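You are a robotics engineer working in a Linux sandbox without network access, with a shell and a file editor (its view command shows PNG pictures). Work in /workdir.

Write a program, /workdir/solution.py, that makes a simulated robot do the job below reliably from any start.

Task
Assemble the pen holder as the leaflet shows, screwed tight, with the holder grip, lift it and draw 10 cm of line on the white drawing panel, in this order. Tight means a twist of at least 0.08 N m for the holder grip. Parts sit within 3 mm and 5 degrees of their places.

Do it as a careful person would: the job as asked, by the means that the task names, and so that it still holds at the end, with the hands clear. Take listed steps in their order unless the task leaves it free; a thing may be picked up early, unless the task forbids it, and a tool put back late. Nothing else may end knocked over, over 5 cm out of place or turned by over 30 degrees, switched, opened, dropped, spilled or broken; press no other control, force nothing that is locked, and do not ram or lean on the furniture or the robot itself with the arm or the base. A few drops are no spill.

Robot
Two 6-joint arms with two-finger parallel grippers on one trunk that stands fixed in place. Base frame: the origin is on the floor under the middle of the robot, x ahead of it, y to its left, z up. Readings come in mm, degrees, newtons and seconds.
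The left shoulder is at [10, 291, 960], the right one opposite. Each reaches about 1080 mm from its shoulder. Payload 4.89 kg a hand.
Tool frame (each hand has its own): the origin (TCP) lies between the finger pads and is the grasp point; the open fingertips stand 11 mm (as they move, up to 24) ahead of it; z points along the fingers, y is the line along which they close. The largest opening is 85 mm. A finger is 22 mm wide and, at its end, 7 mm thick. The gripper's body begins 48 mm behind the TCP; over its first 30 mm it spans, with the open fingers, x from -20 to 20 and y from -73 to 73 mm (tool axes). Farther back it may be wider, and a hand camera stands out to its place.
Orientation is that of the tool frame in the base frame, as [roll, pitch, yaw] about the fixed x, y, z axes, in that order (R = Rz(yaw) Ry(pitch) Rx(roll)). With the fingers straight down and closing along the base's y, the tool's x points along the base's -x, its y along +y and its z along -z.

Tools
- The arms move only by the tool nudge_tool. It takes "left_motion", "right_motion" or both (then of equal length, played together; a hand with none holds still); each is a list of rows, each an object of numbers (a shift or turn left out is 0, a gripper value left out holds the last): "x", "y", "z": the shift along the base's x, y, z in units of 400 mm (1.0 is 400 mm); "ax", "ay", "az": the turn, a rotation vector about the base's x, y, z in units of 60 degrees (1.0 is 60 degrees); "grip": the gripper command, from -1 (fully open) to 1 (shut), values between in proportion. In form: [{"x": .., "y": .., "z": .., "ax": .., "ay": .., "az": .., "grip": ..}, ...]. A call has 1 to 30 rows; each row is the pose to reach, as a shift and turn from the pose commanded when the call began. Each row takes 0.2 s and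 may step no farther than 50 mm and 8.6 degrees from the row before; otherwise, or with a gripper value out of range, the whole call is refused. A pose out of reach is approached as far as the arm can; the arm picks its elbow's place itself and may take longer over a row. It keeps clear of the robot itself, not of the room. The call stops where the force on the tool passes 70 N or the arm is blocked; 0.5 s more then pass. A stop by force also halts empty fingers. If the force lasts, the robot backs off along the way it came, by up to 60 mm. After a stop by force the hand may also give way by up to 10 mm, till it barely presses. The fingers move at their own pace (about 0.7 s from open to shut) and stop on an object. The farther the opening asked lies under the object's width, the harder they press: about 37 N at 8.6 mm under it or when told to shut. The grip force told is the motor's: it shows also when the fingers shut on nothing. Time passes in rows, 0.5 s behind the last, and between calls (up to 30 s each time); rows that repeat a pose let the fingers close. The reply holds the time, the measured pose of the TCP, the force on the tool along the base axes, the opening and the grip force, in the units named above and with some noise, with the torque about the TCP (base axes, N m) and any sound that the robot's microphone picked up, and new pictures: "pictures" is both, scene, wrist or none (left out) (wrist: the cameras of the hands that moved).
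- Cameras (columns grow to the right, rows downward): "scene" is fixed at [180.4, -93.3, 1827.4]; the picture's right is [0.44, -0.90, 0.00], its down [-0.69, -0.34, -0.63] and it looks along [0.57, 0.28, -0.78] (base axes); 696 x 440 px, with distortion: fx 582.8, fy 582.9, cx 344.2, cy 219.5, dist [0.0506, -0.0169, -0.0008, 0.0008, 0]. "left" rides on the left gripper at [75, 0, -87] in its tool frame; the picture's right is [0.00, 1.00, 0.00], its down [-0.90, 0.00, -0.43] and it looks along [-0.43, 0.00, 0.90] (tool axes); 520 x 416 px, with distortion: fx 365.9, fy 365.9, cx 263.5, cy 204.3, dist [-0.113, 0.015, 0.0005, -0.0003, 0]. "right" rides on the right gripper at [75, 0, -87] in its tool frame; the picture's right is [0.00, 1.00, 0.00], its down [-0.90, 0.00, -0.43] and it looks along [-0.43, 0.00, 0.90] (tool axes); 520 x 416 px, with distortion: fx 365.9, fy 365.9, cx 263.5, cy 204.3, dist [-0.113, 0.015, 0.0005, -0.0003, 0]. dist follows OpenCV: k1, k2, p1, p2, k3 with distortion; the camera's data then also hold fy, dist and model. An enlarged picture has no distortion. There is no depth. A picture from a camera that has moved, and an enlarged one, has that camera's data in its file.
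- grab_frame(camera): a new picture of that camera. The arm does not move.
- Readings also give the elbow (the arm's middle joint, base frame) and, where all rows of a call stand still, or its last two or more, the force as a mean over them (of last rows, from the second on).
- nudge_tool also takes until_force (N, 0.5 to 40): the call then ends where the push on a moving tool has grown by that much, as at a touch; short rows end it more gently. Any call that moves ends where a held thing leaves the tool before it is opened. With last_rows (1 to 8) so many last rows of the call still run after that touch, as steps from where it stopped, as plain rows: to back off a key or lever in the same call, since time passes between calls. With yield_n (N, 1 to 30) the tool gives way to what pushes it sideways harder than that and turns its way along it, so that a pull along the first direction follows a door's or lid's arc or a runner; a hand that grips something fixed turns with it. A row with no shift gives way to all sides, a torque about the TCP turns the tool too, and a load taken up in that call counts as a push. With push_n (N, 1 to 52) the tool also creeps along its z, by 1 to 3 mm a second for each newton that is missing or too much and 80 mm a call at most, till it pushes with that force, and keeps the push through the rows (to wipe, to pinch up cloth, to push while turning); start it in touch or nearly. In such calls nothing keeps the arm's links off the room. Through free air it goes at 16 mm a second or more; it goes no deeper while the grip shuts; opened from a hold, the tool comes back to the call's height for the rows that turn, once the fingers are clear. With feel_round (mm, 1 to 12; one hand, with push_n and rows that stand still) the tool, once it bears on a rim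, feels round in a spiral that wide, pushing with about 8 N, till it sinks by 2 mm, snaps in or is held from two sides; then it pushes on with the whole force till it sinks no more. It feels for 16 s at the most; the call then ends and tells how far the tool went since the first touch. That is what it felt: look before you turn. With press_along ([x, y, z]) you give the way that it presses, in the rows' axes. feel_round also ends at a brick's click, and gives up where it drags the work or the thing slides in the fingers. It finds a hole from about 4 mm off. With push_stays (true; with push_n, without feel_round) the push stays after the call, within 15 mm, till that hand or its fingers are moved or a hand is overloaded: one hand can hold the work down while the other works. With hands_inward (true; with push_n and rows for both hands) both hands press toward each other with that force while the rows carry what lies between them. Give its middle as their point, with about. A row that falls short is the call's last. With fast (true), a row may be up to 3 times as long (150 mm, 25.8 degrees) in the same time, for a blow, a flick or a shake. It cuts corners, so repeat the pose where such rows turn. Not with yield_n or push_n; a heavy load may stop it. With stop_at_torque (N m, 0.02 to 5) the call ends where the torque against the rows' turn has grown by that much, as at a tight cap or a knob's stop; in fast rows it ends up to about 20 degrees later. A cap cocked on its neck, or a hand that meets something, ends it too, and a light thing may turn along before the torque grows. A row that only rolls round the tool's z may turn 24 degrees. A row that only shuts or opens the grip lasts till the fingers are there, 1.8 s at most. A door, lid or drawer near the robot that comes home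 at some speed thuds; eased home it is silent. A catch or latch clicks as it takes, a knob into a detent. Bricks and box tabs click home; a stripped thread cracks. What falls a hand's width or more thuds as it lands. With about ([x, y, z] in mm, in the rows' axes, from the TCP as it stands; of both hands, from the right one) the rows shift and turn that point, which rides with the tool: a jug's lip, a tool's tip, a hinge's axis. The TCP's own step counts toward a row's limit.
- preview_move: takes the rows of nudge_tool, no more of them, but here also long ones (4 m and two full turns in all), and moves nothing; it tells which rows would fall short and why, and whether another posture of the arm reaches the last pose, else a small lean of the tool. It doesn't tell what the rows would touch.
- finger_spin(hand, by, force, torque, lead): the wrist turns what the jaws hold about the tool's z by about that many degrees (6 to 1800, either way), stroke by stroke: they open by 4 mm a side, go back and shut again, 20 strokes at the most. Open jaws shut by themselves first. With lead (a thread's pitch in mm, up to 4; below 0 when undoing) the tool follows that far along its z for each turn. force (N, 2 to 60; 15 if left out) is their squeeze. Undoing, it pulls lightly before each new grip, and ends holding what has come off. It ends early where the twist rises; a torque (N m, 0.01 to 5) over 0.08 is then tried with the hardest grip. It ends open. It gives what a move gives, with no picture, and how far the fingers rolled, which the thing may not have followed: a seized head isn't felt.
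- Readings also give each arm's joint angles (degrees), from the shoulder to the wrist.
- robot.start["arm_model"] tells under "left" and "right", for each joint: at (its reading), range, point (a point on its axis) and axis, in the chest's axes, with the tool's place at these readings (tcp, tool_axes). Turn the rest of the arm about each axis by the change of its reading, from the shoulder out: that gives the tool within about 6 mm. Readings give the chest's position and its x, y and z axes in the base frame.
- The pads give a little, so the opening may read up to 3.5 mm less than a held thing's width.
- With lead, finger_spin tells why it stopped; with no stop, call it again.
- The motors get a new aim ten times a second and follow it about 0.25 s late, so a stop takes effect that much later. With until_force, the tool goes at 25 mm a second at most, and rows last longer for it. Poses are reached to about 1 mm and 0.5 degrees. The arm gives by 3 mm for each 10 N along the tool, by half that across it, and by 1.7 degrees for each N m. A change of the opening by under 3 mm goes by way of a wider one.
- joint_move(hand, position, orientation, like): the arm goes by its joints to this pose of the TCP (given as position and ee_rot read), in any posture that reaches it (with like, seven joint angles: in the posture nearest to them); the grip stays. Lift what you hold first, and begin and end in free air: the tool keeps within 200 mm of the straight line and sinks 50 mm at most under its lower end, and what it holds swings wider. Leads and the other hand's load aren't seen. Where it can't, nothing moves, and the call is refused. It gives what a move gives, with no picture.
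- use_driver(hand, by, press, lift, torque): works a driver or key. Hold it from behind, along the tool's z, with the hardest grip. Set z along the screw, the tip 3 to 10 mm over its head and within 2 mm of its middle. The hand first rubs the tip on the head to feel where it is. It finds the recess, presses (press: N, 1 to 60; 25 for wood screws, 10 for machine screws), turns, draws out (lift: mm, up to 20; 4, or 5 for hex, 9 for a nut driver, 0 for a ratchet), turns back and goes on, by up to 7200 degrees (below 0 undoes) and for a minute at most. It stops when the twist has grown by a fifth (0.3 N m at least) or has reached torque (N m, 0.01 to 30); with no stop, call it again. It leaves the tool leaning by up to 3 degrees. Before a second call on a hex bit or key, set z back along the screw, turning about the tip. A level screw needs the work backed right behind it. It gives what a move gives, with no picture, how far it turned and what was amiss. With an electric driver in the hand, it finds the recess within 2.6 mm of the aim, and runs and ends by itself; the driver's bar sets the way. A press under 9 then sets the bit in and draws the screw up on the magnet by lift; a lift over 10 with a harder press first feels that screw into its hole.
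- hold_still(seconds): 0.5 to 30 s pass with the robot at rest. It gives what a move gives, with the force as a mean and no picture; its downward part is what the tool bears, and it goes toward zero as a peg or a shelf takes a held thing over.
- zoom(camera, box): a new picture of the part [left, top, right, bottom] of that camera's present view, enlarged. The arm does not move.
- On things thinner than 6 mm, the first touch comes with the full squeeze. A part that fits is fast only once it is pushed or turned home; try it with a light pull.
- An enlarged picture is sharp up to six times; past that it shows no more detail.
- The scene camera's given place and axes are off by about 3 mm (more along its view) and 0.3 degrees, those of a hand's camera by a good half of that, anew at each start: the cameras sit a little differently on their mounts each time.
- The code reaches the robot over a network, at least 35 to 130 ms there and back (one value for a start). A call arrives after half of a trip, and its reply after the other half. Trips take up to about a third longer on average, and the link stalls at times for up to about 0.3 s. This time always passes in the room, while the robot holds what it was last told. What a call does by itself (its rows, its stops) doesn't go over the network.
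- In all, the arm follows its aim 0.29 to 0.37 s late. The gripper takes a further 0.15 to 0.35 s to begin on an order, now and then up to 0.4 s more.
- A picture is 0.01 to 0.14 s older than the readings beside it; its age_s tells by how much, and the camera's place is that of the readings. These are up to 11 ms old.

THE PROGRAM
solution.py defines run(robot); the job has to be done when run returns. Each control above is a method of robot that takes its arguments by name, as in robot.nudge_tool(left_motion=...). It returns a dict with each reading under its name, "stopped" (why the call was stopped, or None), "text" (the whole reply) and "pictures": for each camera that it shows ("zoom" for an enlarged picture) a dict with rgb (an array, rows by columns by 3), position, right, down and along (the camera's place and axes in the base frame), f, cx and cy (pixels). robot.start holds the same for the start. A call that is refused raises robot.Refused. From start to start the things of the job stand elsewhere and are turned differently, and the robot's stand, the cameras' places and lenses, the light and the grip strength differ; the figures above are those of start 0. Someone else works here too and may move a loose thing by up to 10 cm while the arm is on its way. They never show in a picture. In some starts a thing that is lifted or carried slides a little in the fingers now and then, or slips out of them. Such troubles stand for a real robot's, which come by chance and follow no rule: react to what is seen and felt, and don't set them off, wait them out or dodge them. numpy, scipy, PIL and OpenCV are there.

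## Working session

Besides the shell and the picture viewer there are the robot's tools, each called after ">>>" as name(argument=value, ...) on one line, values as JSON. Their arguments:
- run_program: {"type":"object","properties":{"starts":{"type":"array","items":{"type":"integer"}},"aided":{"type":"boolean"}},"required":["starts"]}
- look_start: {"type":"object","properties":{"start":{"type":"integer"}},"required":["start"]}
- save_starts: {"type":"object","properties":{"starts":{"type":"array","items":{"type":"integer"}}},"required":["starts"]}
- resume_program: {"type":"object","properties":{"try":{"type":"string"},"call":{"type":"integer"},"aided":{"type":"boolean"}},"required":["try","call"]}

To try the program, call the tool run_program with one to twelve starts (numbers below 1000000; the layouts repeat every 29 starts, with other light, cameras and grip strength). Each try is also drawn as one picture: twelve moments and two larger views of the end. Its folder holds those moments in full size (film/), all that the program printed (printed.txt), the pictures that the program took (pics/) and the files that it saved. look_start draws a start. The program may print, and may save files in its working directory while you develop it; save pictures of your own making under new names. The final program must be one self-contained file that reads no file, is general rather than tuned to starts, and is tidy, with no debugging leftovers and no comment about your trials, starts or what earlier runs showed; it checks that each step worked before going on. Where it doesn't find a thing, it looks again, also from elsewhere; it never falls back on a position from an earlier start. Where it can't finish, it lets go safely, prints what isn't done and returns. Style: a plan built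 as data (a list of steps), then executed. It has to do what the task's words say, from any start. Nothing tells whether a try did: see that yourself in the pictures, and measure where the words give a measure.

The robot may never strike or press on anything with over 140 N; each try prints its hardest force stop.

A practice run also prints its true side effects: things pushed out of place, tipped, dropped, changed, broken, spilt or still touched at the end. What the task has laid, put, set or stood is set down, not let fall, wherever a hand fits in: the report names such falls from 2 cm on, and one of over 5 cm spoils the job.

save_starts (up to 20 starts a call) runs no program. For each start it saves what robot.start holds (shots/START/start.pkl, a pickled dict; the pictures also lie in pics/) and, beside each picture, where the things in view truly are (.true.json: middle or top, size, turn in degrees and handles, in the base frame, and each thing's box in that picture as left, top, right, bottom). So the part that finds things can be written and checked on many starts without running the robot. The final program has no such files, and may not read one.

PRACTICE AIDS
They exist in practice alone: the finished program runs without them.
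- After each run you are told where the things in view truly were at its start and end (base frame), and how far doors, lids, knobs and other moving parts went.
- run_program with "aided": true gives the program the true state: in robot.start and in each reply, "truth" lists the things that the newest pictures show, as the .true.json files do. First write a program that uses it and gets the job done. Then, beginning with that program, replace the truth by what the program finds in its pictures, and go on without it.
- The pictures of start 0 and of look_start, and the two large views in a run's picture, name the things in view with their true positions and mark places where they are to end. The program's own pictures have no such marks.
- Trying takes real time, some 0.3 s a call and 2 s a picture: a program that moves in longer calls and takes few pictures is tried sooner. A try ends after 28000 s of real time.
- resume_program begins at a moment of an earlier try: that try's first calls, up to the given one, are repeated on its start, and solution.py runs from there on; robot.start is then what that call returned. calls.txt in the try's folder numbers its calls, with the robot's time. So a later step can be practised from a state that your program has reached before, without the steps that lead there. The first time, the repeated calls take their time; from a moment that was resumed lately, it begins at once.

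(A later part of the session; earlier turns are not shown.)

```bash
cd /workdir; mkdir -p dev; cat > dev/montage.py <<'E'
import sys, cv2, numpy as np
def montage(files, out, cols=3, scale=1.0, labels=None):
    ims=[cv2.imread(f) if isinstance(f,str) else f for f in files]
    ims=[cv2.resize(i,None,fx=scale,fy=scale,interpolation=cv2.INTER_AREA if scale<1 else cv2.INTER_CUBIC) for i in ims]
    h=max(i.shape[0] for i in ims); w=max(i.shape[1] for i in ims)
    rows=(len(ims)+cols-1)//cols
    M=np.zeros((rows*h,cols*w,3),np.uint8)
    for k,i in enumerate(ims):
        r,c=divmod(k,cols); M[r*h:r*h+i.shape[0],c*w:c*w+i.shape[1]]=i
        lab=labels[k] if labels else (files[k].split('/')[-1] if isinstance(files[k],str) else str(k))
        cv2.putText(M,str(lab),(c*w+4,r*h+16),cv2.FONT_HERSHEY_SIMPLEX,0.5,(0,0,255),1,cv2.LINE_AA)
    cv2.imwrite(out,M)
if __name__=='__main__':
    montage(sys.argv[4:],sys.argv[1],int(sys.argv[2]),float(sys.argv[3]))
E
python3 -c "
import sys; sys.path.insert(0,'dev')
from montage import montage
L=[1,2,3,6,9,11,16,20,28]
montage([f'shots/{i}/pics/000_scene.png' for i in L],'dev/m.png',3,0.9,L)
"
cat > solution.py <<'E'
def run(robot):
    robot.zoom(camera="scene", box=[305,0,535,220])
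    robot.zoom(camera="scene", box=[320,20,440,110])
    robot.zoom(camera="scene", box=[410,40,530,130])
    robot.zoom(camera="scene", box=[305,70,425,170])
    robot.zoom(camera="scene", box=[395,115,505,215])
    robot.zoom(camera="scene", box=[310,200,410,295])
    robot.zoom(camera="scene", box=[400,245,510,350])
    r=robot.zoom(camera="scene", box=[185,140,355,260])
    print(r["text"]); print({k:v for k,v in r["pictures"]["zoom"].items() if k!="rgb"}, r["pictures"]["zoom"]["rgb"].shape)
    print(dir(robot))
E
```

```text
(no output)
```

View /workdir/dev/m.png

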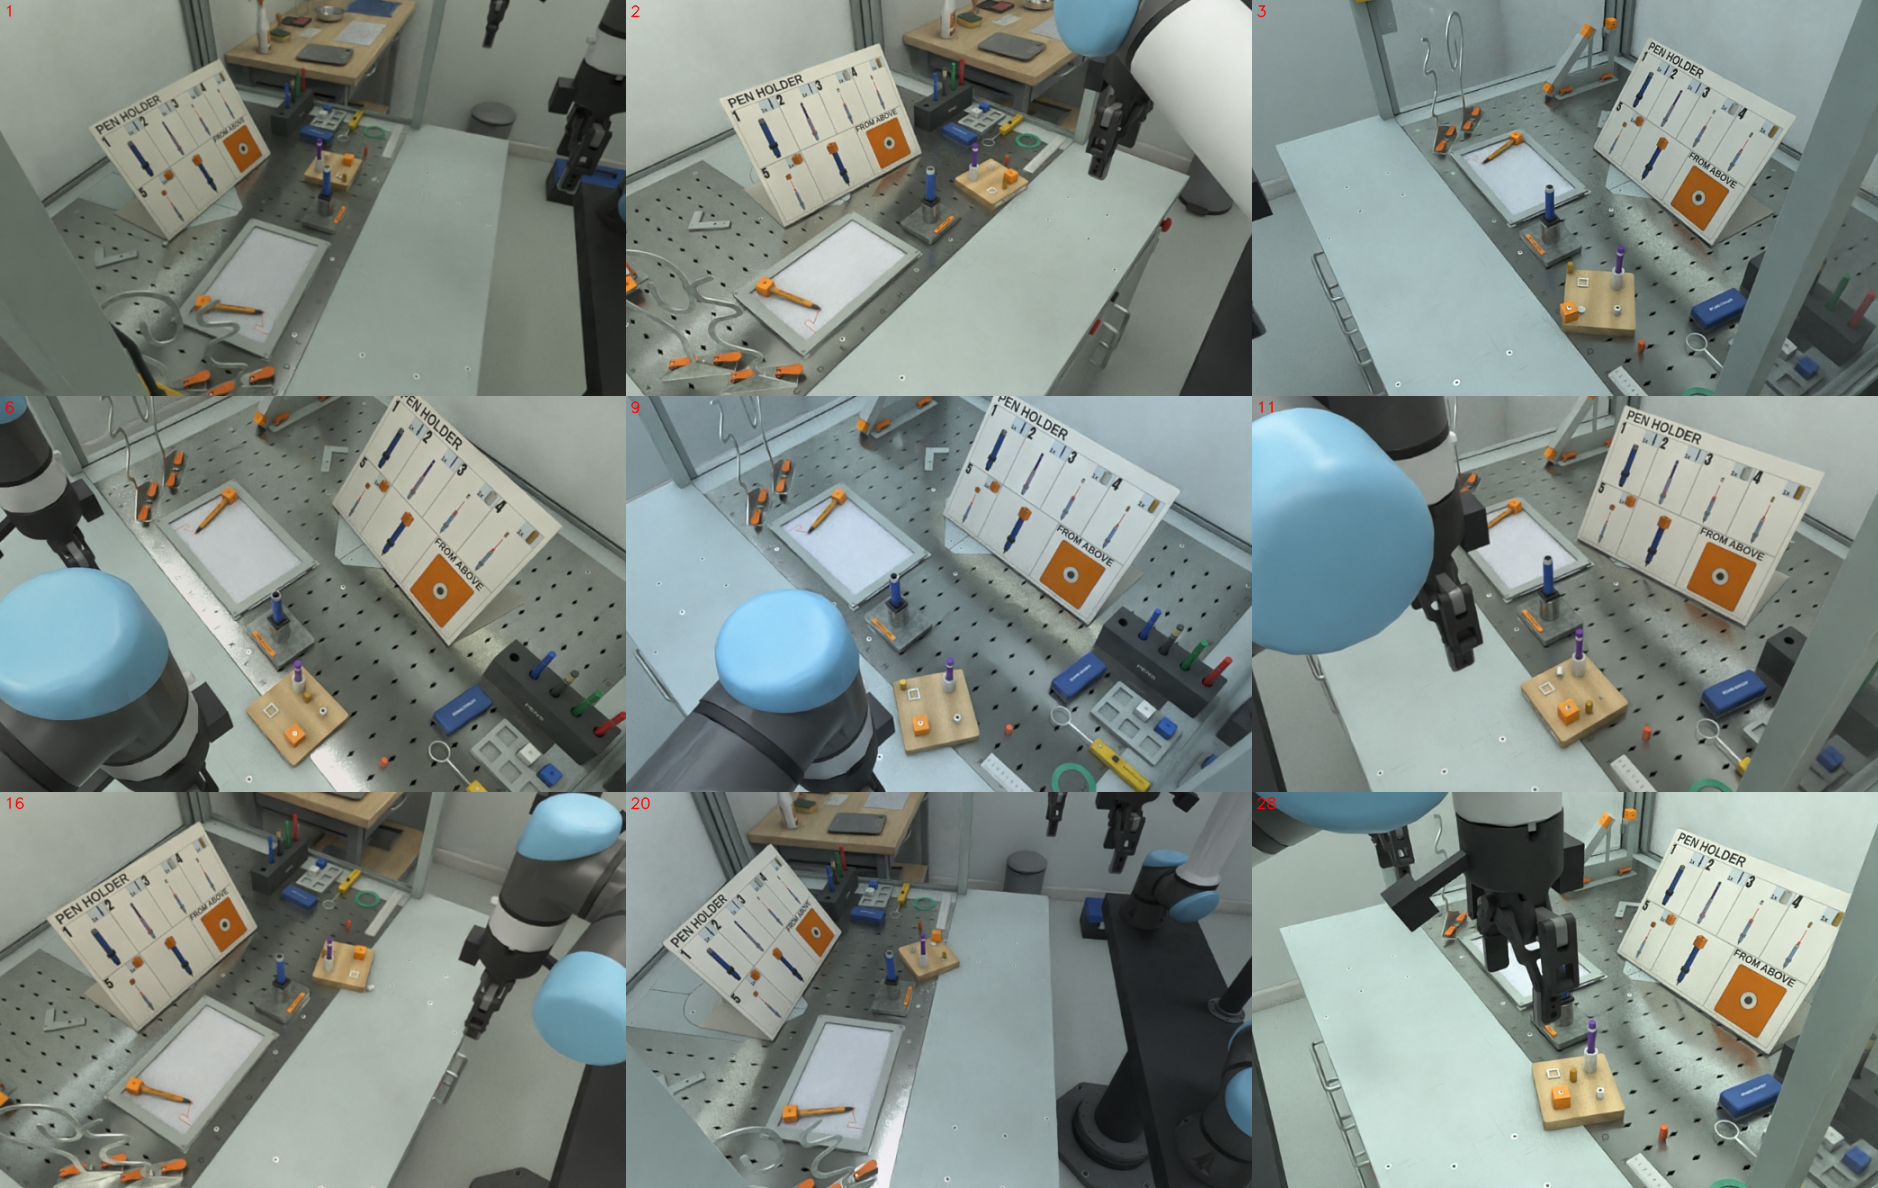

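>>> run_program(starts=[0], aided=true)

```text
start 0: the program ran to its end; ended at 1 s after 8 calls; force stops 0; side effects: none; picture: runs/003_start0/film.png
truly, at the start (base frame, mm): felt refill middle [784.0, 6.0, 955.0], turned -89.0 degrees; spacer middle [727.0, -12.0, 910.0], turned 21.0 degrees; brass weight middle [700.0, -20.0, 914.0], turned -95.0 degrees; holder grip middle [721.0, -59.0, 914.0], turned -89.0 degrees; white drawing panel middle [848.0, 418.0, 884.0], turned -90.0 degrees
truly, at the end (base frame, mm): felt refill middle [784.0, 6.0, 955.0], turned -89.0 degrees; spacer middle [727.0, -12.0, 910.0], turned 21.0 degrees; brass weight middle [700.0, -20.0, 914.0], turned -95.0 degrees; holder grip middle [721.0, -59.0, 914.0], turned -89.0 degrees; white drawing panel middle [848.0, 418.0, 884.0], turned -90.0 degrees
3.67 times; it has an f, cx and cy of its own
{'position': array([ 180.4,  -93.3, 1827.4]), 'right': array([ 0.4435, -0.8963,  0.    ]), 'down': array([-0.6946, -0.3437, -0.632 ]), 'along': array([ 0.5665,  0.2803, -0.775 ]), 'f': 2141.6, 'cx': 619.6, 'cy': 291.5, 'age_s': 0.018} (441, 696, 3)
['Refused', '__class__', '__delattr__', '__dict__', '__dir__', '__doc__', '__eq__', '__firstlineno__', '__format__', '__ge__', '__getattr__', '__getattribute__', '__getstate__', '__gt__', '__hash__', '__init__', '__init_subclass__', '__le__', '__lt__', '__module__', '__ne__', '__new__', '__reduce__', '__reduce_ex__', '__repr__', '__setattr__', '__sizeof__', '__static_attributes__', '__str__', '__subclasshook__', '__weakref__', '_answer', '_n', 'start']
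```

```bash
cd /workdir; ls -R runs/003_start0; cat runs/003_start0/calls.txt; python3 dev/montage.py dev/m.png 2 1.0 runs/003_start0/pics/*zoom.png
```

```text
runs/003_start0:
calls.txt
film
film.png
pics
printed.txt
solution.py

runs/003_start0/film:
00_0s.png
01_0s.png
02_0s.png
03_0s.png
04_0s.png
05_0s.png
06_1s.png
07_1s.png
08_1s.png
09_1s.png
10_1s.png
11_1s.png

runs/003_start0/pics:
000_left.json
000_left.png
000_right.json
000_right.png
000_scene.json
000_scene.png
001_zoom.json
001_zoom.png
002_zoom.json
002_zoom.png
003_zoom.json
003_zoom.png
004_zoom.json
004_zoom.png
005_zoom.json
005_zoom.png
006_zoom.json
006_zoom.png
007_zoom.json
007_zoom.png
008_zoom.json
008_zoom.png
1 0.1 s zoom
2 0.1 s zoom
3 0.2 s zoom
4 0.3 s zoom
5 0.4 s zoom
6 0.4 s zoom
7 0.5 s zoom
8 0.6 s zoom
```

View /workdir/dev/m.png

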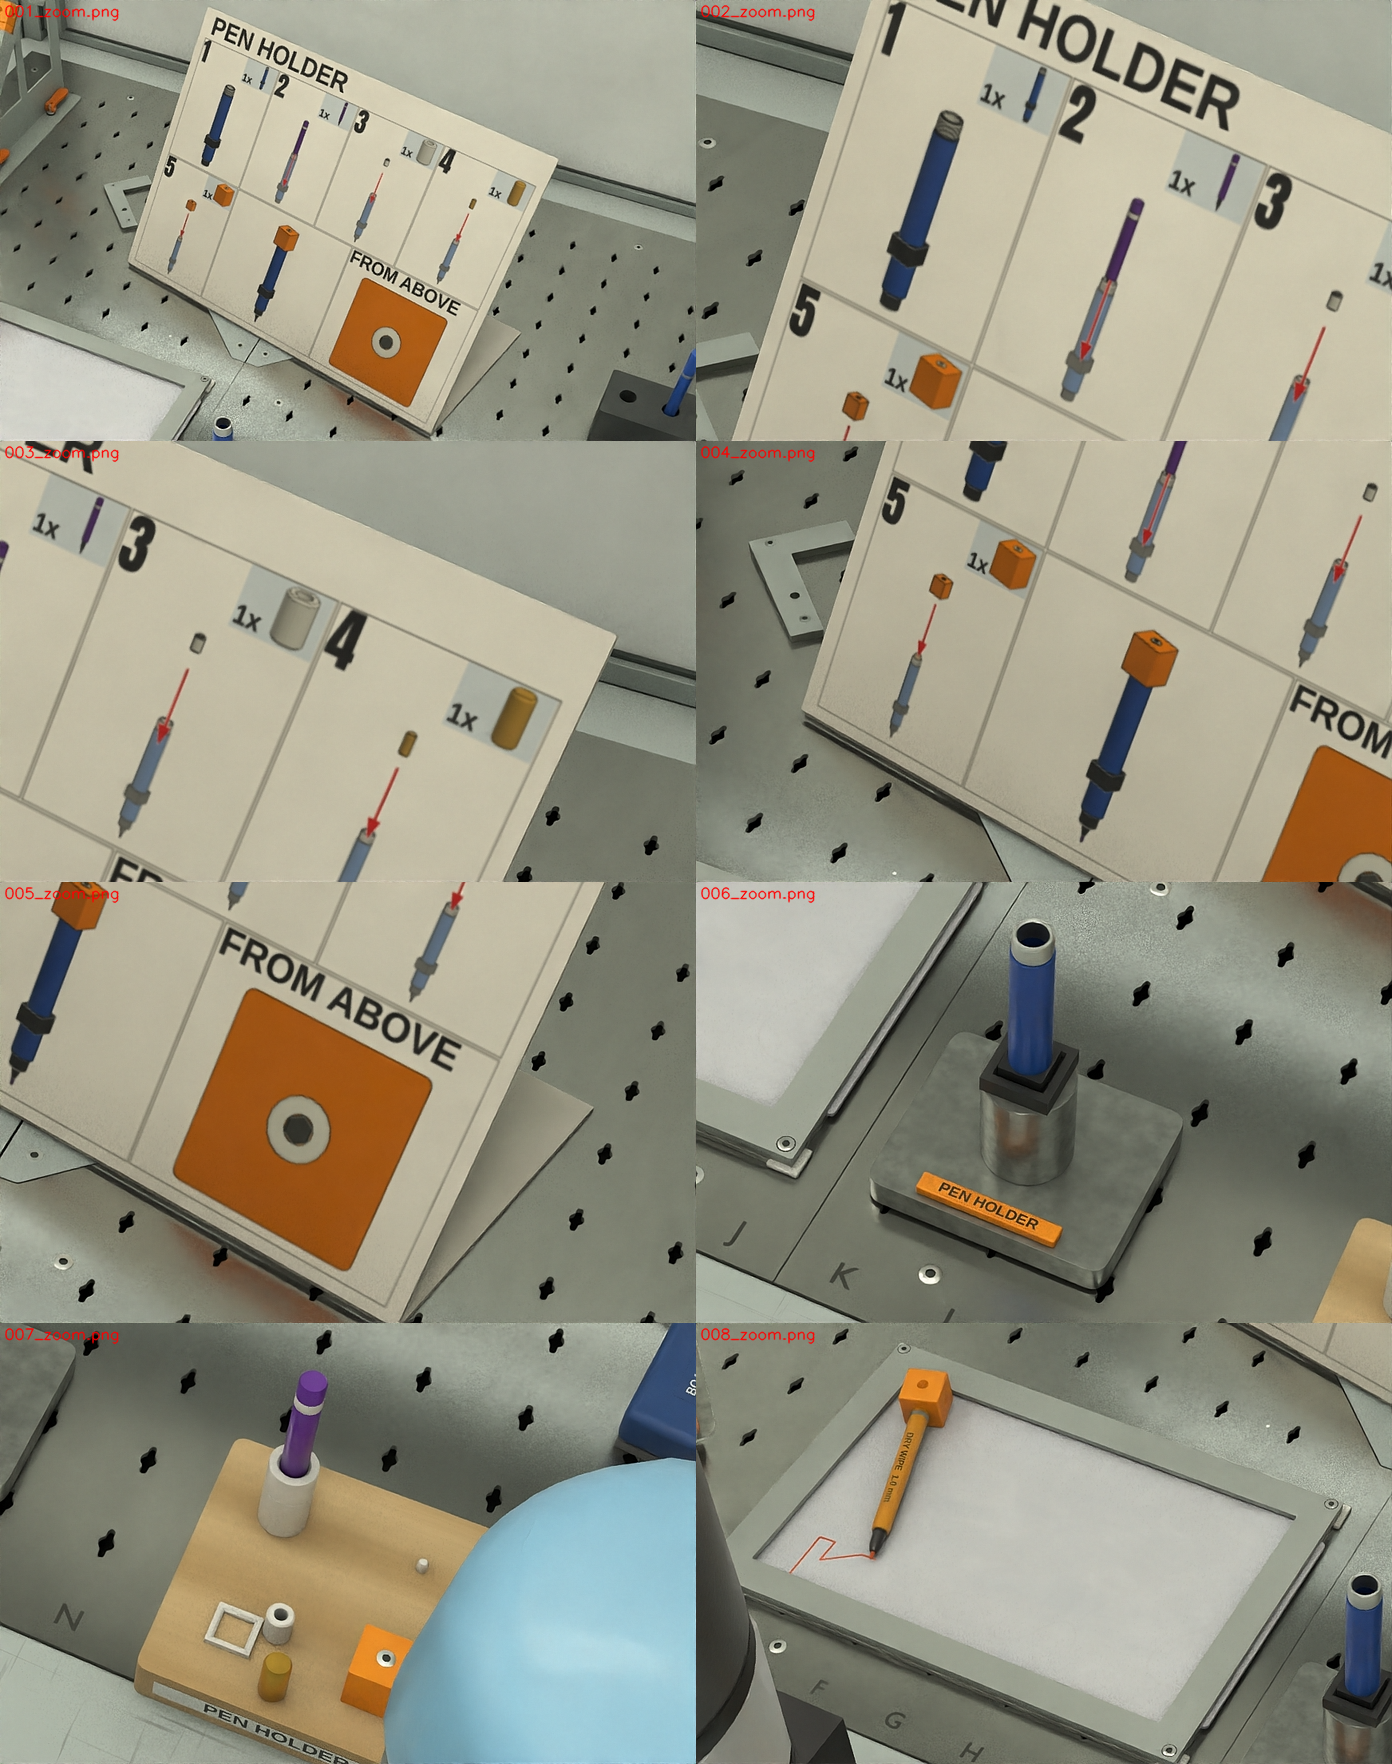

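```bash
cd /workdir; cat > dev/base.py <<'E'
import numpy as np, cv2, pickle
from scipy.spatial.transform import Rotation as Rot
np.set_printoptions(precision=2, suppress=True, linewidth=200)
DOWN = np.diag([-1.0, 1.0, -1.0])
def rz(a): return Rot.from_euler('z', a, degrees=True).as_matrix()
def ry(a): return Rot.from_euler('y', a, degrees=True).as_matrix()
def rx(a): return Rot.from_euler('x', a, degrees=True).as_matrix()
def ori(yaw=0, pitch=0): return rz(yaw) @ ry(pitch) @ DOWN
def gcmd(w): return float(np.clip(1 - 2*w/85.0, -1, 1))
class Arm:
    def __init__(s, robot, side, st):
        s.robot, s.side, s.st = robot, side, st
    def upd(s, r):
        s.st.update({k:v for k,v in r.items() if k not in ('pictures',)}); s.last=r; return r
    @property
    def p(s): return np.array(s.st[s.side+'_position'], float)
    @property
    def R(s): return Rot.from_euler('xyz', s.st[s.side+'_ee_rot'], degrees=True).as_matrix()
    @property
    def F(s): return np.array(s.st[s.side+'_wrist_force'], float)
    @property
    def T(s): return np.array(s.st[s.side+'_wrist_torque'], float)
    @property
    def w(s): return s.st[s.side+'_grip_width']
    def rows(s, p=None, R=None, step=40, astep=8, grip=None):
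        d = np.zeros(3) if p is None else np.asarray(p,float)-s.p
        rv = np.zeros(3) if R is None else np.degrees(Rot.from_matrix(R@s.R.T).as_rotvec())
        n = int(max(1, np.ceil(np.linalg.norm(d)/step), np.ceil(np.linalg.norm(rv)/astep)))
        out=[]
        for i in range(1,n+1):
            t=i/n; row=dict(zip(('x','y','z','ax','ay','az'), map(float,list(d*t/400)+list(rv*t/60))))
            if grip is not None: row['grip']=gcmd(grip)
            out.append(row)
        return out
    def go(s, p=None, R=None, step=40, astep=8, grip=None, hold=0, **kw):
        while True:
            rows = s.rows(p,R,step,astep,grip)
            last = len(rows)+hold<=30
            rows = rows+[rows[-1]]*hold if last else rows[:28]
            r = s.upd(s.robot.nudge_tool(**{s.side+'_motion':rows}, **kw))
            if last or r['stopped']: return r
    def grip(s, w): return s.upd(s.robot.nudge_tool(**{s.side+'_motion':[{'grip':gcmd(w)}]}))
    def pic(s): return s.robot.grab_frame(camera=s.side)['pictures'][s.side]
    def show(s, tag=''):
        print(tag, s.side, 't',s.st['time'], 'p', s.p, 'rot', s.st[s.side+'_ee_rot'], 'F', s.F, 'T', s.T, 'w', s.w, 'gf', s.st[s.side+'_gripper_force'], 'stop', s.st.get('stopped'))
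def project(cam, P):
    P=np.atleast_2d(np.asarray(P,float))-cam['position']
    z=P@cam['along']; x=P@cam['right']/z; y=P@cam['down']/z
    if 'dist' in cam:
        k1,k2,p1,p2,k3=cam['dist']; r2=x*x+y*y; g=1+k1*r2+k2*r2**2+k3*r2**3
        x,y=x*g+2*p1*x*y+p2*(r2+2*x*x), y*g+p1*(r2+2*y*y)+2*p2*x*y
    return np.c_[cam['cx']+cam['f']*x, cam['cy']+cam.get('fy',cam['f'])*y]
def things(r): return {t['name']:t for t in (r['truth']['things'] if isinstance(r['truth'],dict) and 'things' in r['truth'] else r['truth'])}
def zoom_at(robot, side, cam, P, k=4):
    u,v=project(cam,P)[0]; w,h=520/k/2,416/k/2
    u=np.clip(u,w,520-w); v=np.clip(v,h,416-h)
    return robot.zoom(camera=side, box=[int(u-w),int(v-h),int(u+w),int(v+h)])['pictures']['zoom']
E
cat dev/base.py > solution.py; cat >> solution.py <<'E'
def run(robot):
    st=dict(robot.start)
    print(st['truth'])
    Rr=Arm(robot,'right',st); L=Arm(robot,'left',st)
    r=Rr.go([600,-80,1250],ori()); Rr.show(); print(r['text'])
    r=robot.grab_frame(camera='right'); print(r['truth']); print(r['text'])
    r=Rr.go([700,-40,1080],ori()); Rr.show()
    c=Rr.pic()
    zoom_at(robot,'right',c,[727,-12,910],4)
    zoom_at(robot,'right',c,[721,-59,914],4)
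    Rr.go([790,130,1130],ori()); Rr.go([790,180,1090],ori()); Rr.show()
    c=Rr.pic()
    zoom_at(robot,'right',c,[790,180,1036],6)
    Rr.go([830,180,1130],ori(0,25.5)); Rr.show()
    c=Rr.pic()
    zoom_at(robot,'right',c,[790,180,1036],6)
    for w in (60,40,25,12,0):
        Rr.grip(w); Rr.show(w); Rr.pic()
    robot.grab_frame(camera='scene')
E
```

```text
(no output)
```

>>> run_program(starts=[0], aided=true)

```text
start 0: the program ran to its end; ended at 15 s after 24 calls; force stops 0; side effects: none; picture: runs/004_start0/film.png
truly, at the start (base frame, mm): felt refill middle [784.0, 6.0, 955.0], turned -89.0 degrees; spacer middle [727.0, -12.0, 910.0], turned 21.0 degrees; brass weight middle [700.0, -20.0, 914.0], turned -95.0 degrees; holder grip middle [721.0, -59.0, 914.0], turned -89.0 degrees; white drawing panel middle [848.0, 418.0, 884.0], turned -90.0 degrees
truly, at the end (base frame, mm): felt refill middle [784.0, 6.0, 955.0], turned -89.0 degrees; spacer middle [727.0, -12.0, 910.0], turned 21.0 degrees; brass weight middle [700.0, -20.0, 914.0], turned -95.0 degrees; holder grip middle [721.0, -59.0, 914.0], turned -89.0 degrees; white drawing panel middle [848.0, 418.0, 884.0], turned -90.0 degrees; holder barrel middle [790.0, 180.0, 975.0], turned -90.0 degrees; pen holder parts board middle [753.0, -26.0, 912.0], turned -89.0 degrees; assembly stand middle [790.0, 180.0, 917.0], turned -90.0 degrees; pen cap middle [780.0, -123.0, 893.0], turned -70.0 degrees; board eraser middle [950.0, -142.0, 894.0], turned -6.0 degrees; ruler middle [722.0, -228.0, 882.0], turned -88.0 degrees; circle stencil middle [792.0, -255.0, 881.0], turned -78.0 degrees; wand switch middle [868.0, -277.0, 903.0], slid to 0.0 (shut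 0.0, open 8.0); loop wand middle [868.0, -243.0, 890.0], turned 90.0 degrees; leaflet middle [1130.0, 215.0, 1013.0], turned -103.0 degrees; cube pallet middle [955.0, -262.0, 886.0], turned -90.0 degrees
truly, parts that move: wand switch slides from 0 (shut) to 8 (open) mm: 0 at the start, 0 to 0 on the way, 0 at the end
.0001], [0.0001, 0.0001, 1.0]]
[{'name': 'felt refill', 'centre': [784.0, 6.0, 955.0], 'size': [12.0, 12.0, 100.0], 'yaw': -89.0, 'tilt': 0, 'foot_top_z': [905.0, 1005.0]}, {'name': 'spacer', 'centre': [727.0, -12.0, 910.0], 'size': [12.0, 12.0, 16.0], 'yaw': 21.0, 'tilt': 0, 'foot_top_z': [902.0, 918.0]}, {'name': 'brass weight', 'centre': [700.0, -20.0, 914.0], 'size': [12.0, 12.0, 24.0], 'yaw': -95.0, 'tilt': 0, 'foot_top_z': [902.0, 926.0]}, {'name': 'holder grip', 'centre': [721.0, -59.0, 914.0], 'size': [25.0, 25.0, 25.0], 'yaw': -89.0, 'tilt': 0, 'foot_top_z': [902.0, 927.0]}, {'name': 'white drawing panel', 'centre': [848.0, 418.0, 884.0], 'size': [303.0, 181.0, 2.0], 'yaw': -90.0, 'tilt': 0, 'foot_top_z': [883.0, 885.0]}, {'name': 'pen holder parts board', 'centre': [753.0, -26.0, 912.0], 'size': [130.0, 130.0, 64.0], 'yaw': -89.0, 'tilt': 0, 'foot_top_z': [880.0, 944.0]}, {'name': 'pen cap', 'centre': [780.0, -123.0, 893.0], 'size': [13.0, 12.0, 27.0], 'yaw': -70.0, 'tilt': 0, 'foot_top_z': [880.0, 907.0]}, {'name': 'ruler', 'centre': [722.0, -228.0, 882.0], 'size': [200.0, 28.0, 4.0], 'yaw': -88.0, 'tilt': 0, 'foot_top_z': [880.0, 884.0]}, {'name': 'holder barrel', 'centre': [790.0, 180.0, 975.0], 'size': [20.0, 20.0, 122.0], 'yaw': -90.0, 'tilt': 0, 'foot_top_z': [914.0, 1036.0]}, {'name': 'circle stencil', 'centre': [792.0, -255.0, 881.0], 'size': [72.0, 72.0, 2.0], 'yaw': -78.0, 'tilt': 0, 'foot_top_z': [880.0, 882.0]}]
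taken
 right t 4.0 p [ 702.7  -37.1 1080.3] rot [-180.0, -0.1, -180.0] F [ 0.8  0.3 -0.3] T [-0.01  0.02  0.02] w 85.5 gf 0.1 stop None
 right t 6.6 p [ 745.2   53.7 1104.2] rot [179.9, 0.5, -180.0] F [ 0.   0.1 -0.5] T [-0.01  0.   -0.03] w 85.5 gf 0.1 stop None
 right t 7.7 p [ 745.1   53.6 1104.1] rot [179.9, 0.4, -180.0] F [-0.2 -0.1  0.6] T [-0.02  0.01  0.03] w 85.5 gf 0.1 stop None
60 right t 9.1 p [ 745.1   53.6 1104.1] rot [179.9, 0.4, -180.0] F [-0.2 -0.4  0.3] T [-0.02  0.    0.  ] w 60.5 gf 0.1 stop None
40 right t 10.8 p [ 745.1   53.6 1104.1] rot [179.9, 0.4, -180.0] F [-0.6  0.3 -0.1] T [ 0.    0.   -0.03] w 40.4 gf 0.0 stop None
25 right t 12.2 p [ 745.1   53.6 1104.1] rot [179.9, 0.4, -180.0] F [ 0.2 -0.3 -1.3] T [ 0.01  0.   -0.03] w 25.2 gf 0.1 stop None
12 right t 13.7 p [ 745.1   53.6 1104.1] rot [179.9, 0.4, -180.0] F [ 0.1 -0.8 -0.6] T [0.   0.01 0.01] w 12.5 gf 0.0 stop None
0 right t 15.1 p [ 745.1   53.6 1104.1] rot [179.9, 0.4, -180.0] F [-0.4  0.5  0.4] T [-0.02 -0.02 -0.01] w 0.0 gf 27.2 stop None
```

```bash
cd /workdir; cat runs/004_start0/printed.txt | cut -c1-400; cat runs/004_start0/calls.txt; ls runs/004_start0/pics/*.png;  python3 dev/montage.py dev/m.png 3 1.0 $(ls runs/004_start0/pics/*.png | tail -n +4)
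```

```text
[{'name': 'felt refill', 'centre': [784.0, 6.0, 955.0], 'size': [12.0, 12.0, 100.0], 'yaw': -89.0, 'tilt': 0, 'foot_top_z': [905.0, 1005.0]}, {'name': 'spacer', 'centre': [727.0, -12.0, 910.0], 'size': [12.0, 12.0, 16.0], 'yaw': 21.0, 'tilt': 0, 'foot_top_z': [902.0, 918.0]}, {'name': 'brass weight', 'centre': [700.0, -20.0, 914.0], 'size': [12.0, 12.0, 24.0], 'yaw': -95.0, 'tilt': 0, 'foot_top_z'
 right t 2.0 p [ 598.1  -82.5 1248.9] rot [-180.0, -0.1, -180.0] F [ 0.4 -0.8 -0.2] T [-0.03  0.01  0.  ] w 85.5 gf 0.0 stop None
time: 2.0
left_position: [352.9, 161.7, 1292.4]
left_ee_rot: [180.0, 0.0, -180.0]
left_wrist_force: [0.6, 0.6, -0.4]
left_wrist_torque: [-0.04, 0.01, -0.07]
left_grip_width: 85.3
left_gripper_force: 0.1
left_joint angles: [21.4, -12.4, 0.0, 78.4, 66.0, 90.0, 21.4]
left_elbow: [-27.0, 448.4, 1375.6]
right_position: [598.1, -82.5, 1248.9]
right_ee_rot: [-180.0, -0.1, -180.0]
right_wrist_force: [0.4, -0.8, -0.2]
right_wrist_torque: [-0.03, 0.01, 0.0]
right_grip_width: 85.5
right_gripper_force: 0.0
right_joint angles: [19.9, 21.1, 0.0, 48.8, 69.8, 90.0, 19.9]
right_elbow: [201.2, -361.1, 1358.4]
right joints allow a turn about the tool's z of: [150.0, -190.0]
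chest position: [-0.0, -0.0, 959.9]
chest axes: [[1.0, 0.0001, -0.0001], [-0.0001, 1.0, -0.0001], [0.0001, 0.0001, 1.0]]
[{'name': 'felt refill', 'centre': [784.0, 6.0, 955.0], 'size': [12.0, 12.0, 100.0], 'yaw': -89.0, 'tilt': 0, 'foot_top_z': [905.0, 1005.0]}, {'name': 'spacer', 'centre': [727.0, -12.0, 910.0], 'size': [12.0, 12.0, 16.0], 'yaw': 21.0, 'tilt': 0, 'foot_top_z': [902.0, 918.0]}, {'name': 'brass weight', 'centre': [700.0, -20.0, 914.0], 'size': [12.0, 12.0, 24.0], 'yaw': -95.0, 'tilt': 0, 'foot_top_z'
taken
 right t 4.0 p [ 702.7  -37.1 1080.3] rot [-180.0, -0.1, -180.0] F [ 0.8  0.3 -0.3] T [-0.01  0.02  0.02] w 85.5 gf 0.1 stop None
 right t 6.6 p [ 745.2   53.7 1104.2] rot [179.9, 0.5, -180.0] F [ 0.   0.1 -0.5] T [-0.01  0.   -0.03] w 85.5 gf 0.1 stop None
 right t 7.7 p [ 745.1   53.6 1104.1] rot [179.9, 0.4, -180.0] F [-0.2 -0.1  0.6] T [-0.02  0.01  0.03] w 85.5 gf 0.1 stop None
60 right t 9.1 p [ 745.1   53.6 1104.1] rot [179.9, 0.4, -180.0] F [-0.2 -0.4  0.3] T [-0.02  0.    0.  ] w 60.5 gf 0.1 stop None
40 right t 10.8 p [ 745.1   53.6 1104.1] rot [179.9, 0.4, -180.0] F [-0.6  0.3 -0.1] T [ 0.    0.   -0.03] w 40.4 gf 0.0 stop None
25 right t 12.2 p [ 745.1   53.6 1104.1] rot [179.9, 0.4, -180.0] F [ 0.2 -0.3 -1.3] T [ 0.01  0.   -0.03] w 25.2 gf 0.1 stop None
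12 right t 13.7 p [ 745.1   53.6 1104.1] rot [179.9, 0.4, -180.0] F [ 0.1 -0.8 -0.6] T [0.   0.01 0.01] w 12.5 gf 0.0 stop None
0 right t 15.1 p [ 745.1   53.6 1104.1] rot [179.9, 0.4, -180.0] F [-0.4  0.5  0.4] T [-0.02 -0.02 -0.01] w 0.0 gf 27.2 stop None
1 2.0 s nudge_tool
2 2.0 s grab_frame
3 4.0 s nudge_tool
4 4.0 s grab_frame
5 4.1 s zoom
6 4.2 s zoom
7 5.6 s nudge_tool
8 6.6 s nudge_tool
9 6.6 s grab_frame
10 6.7 s zoom
11 7.7 s nudge_tool
12 7.7 s grab_frame
13 7.8 s zoom
14 9.1 s nudge_tool
15 9.2 s grab_frame
16 10.8 s nudge_tool
17 10.8 s grab_frame
18 12.2 s nudge_tool
19 12.3 s grab_frame
20 13.7 s nudge_tool
21 13.7 s grab_frame
22 15.1 s nudge_tool
23 15.1 s grab_frame
24 15.2 s grab_frame
runs/004_start0/pics/000_left.png
runs/004_start0/pics/000_right.png
runs/004_start0/pics/000_scene.png
runs/004_start0/pics/002_right.png
runs/004_start0/pics/004_right.png
runs/004_start0/pics/005_zoom.png
runs/004_start0/pics/006_zoom.png
runs/004_start0/pics/010_right.png
runs/004_start0/pics/011_zoom.png
runs/004_start0/pics/013_right.png
runs/004_start0/pics/014_zoom.png
runs/004_start0/pics/016_right.png
runs/004_start0/pics/019_right.png
runs/004_start0/pics/021_right.png
runs/004_start0/pics/023_right.png
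runs/004_start0/pics/025_right.png
runs/004_start0/pics/026_scene.png
```

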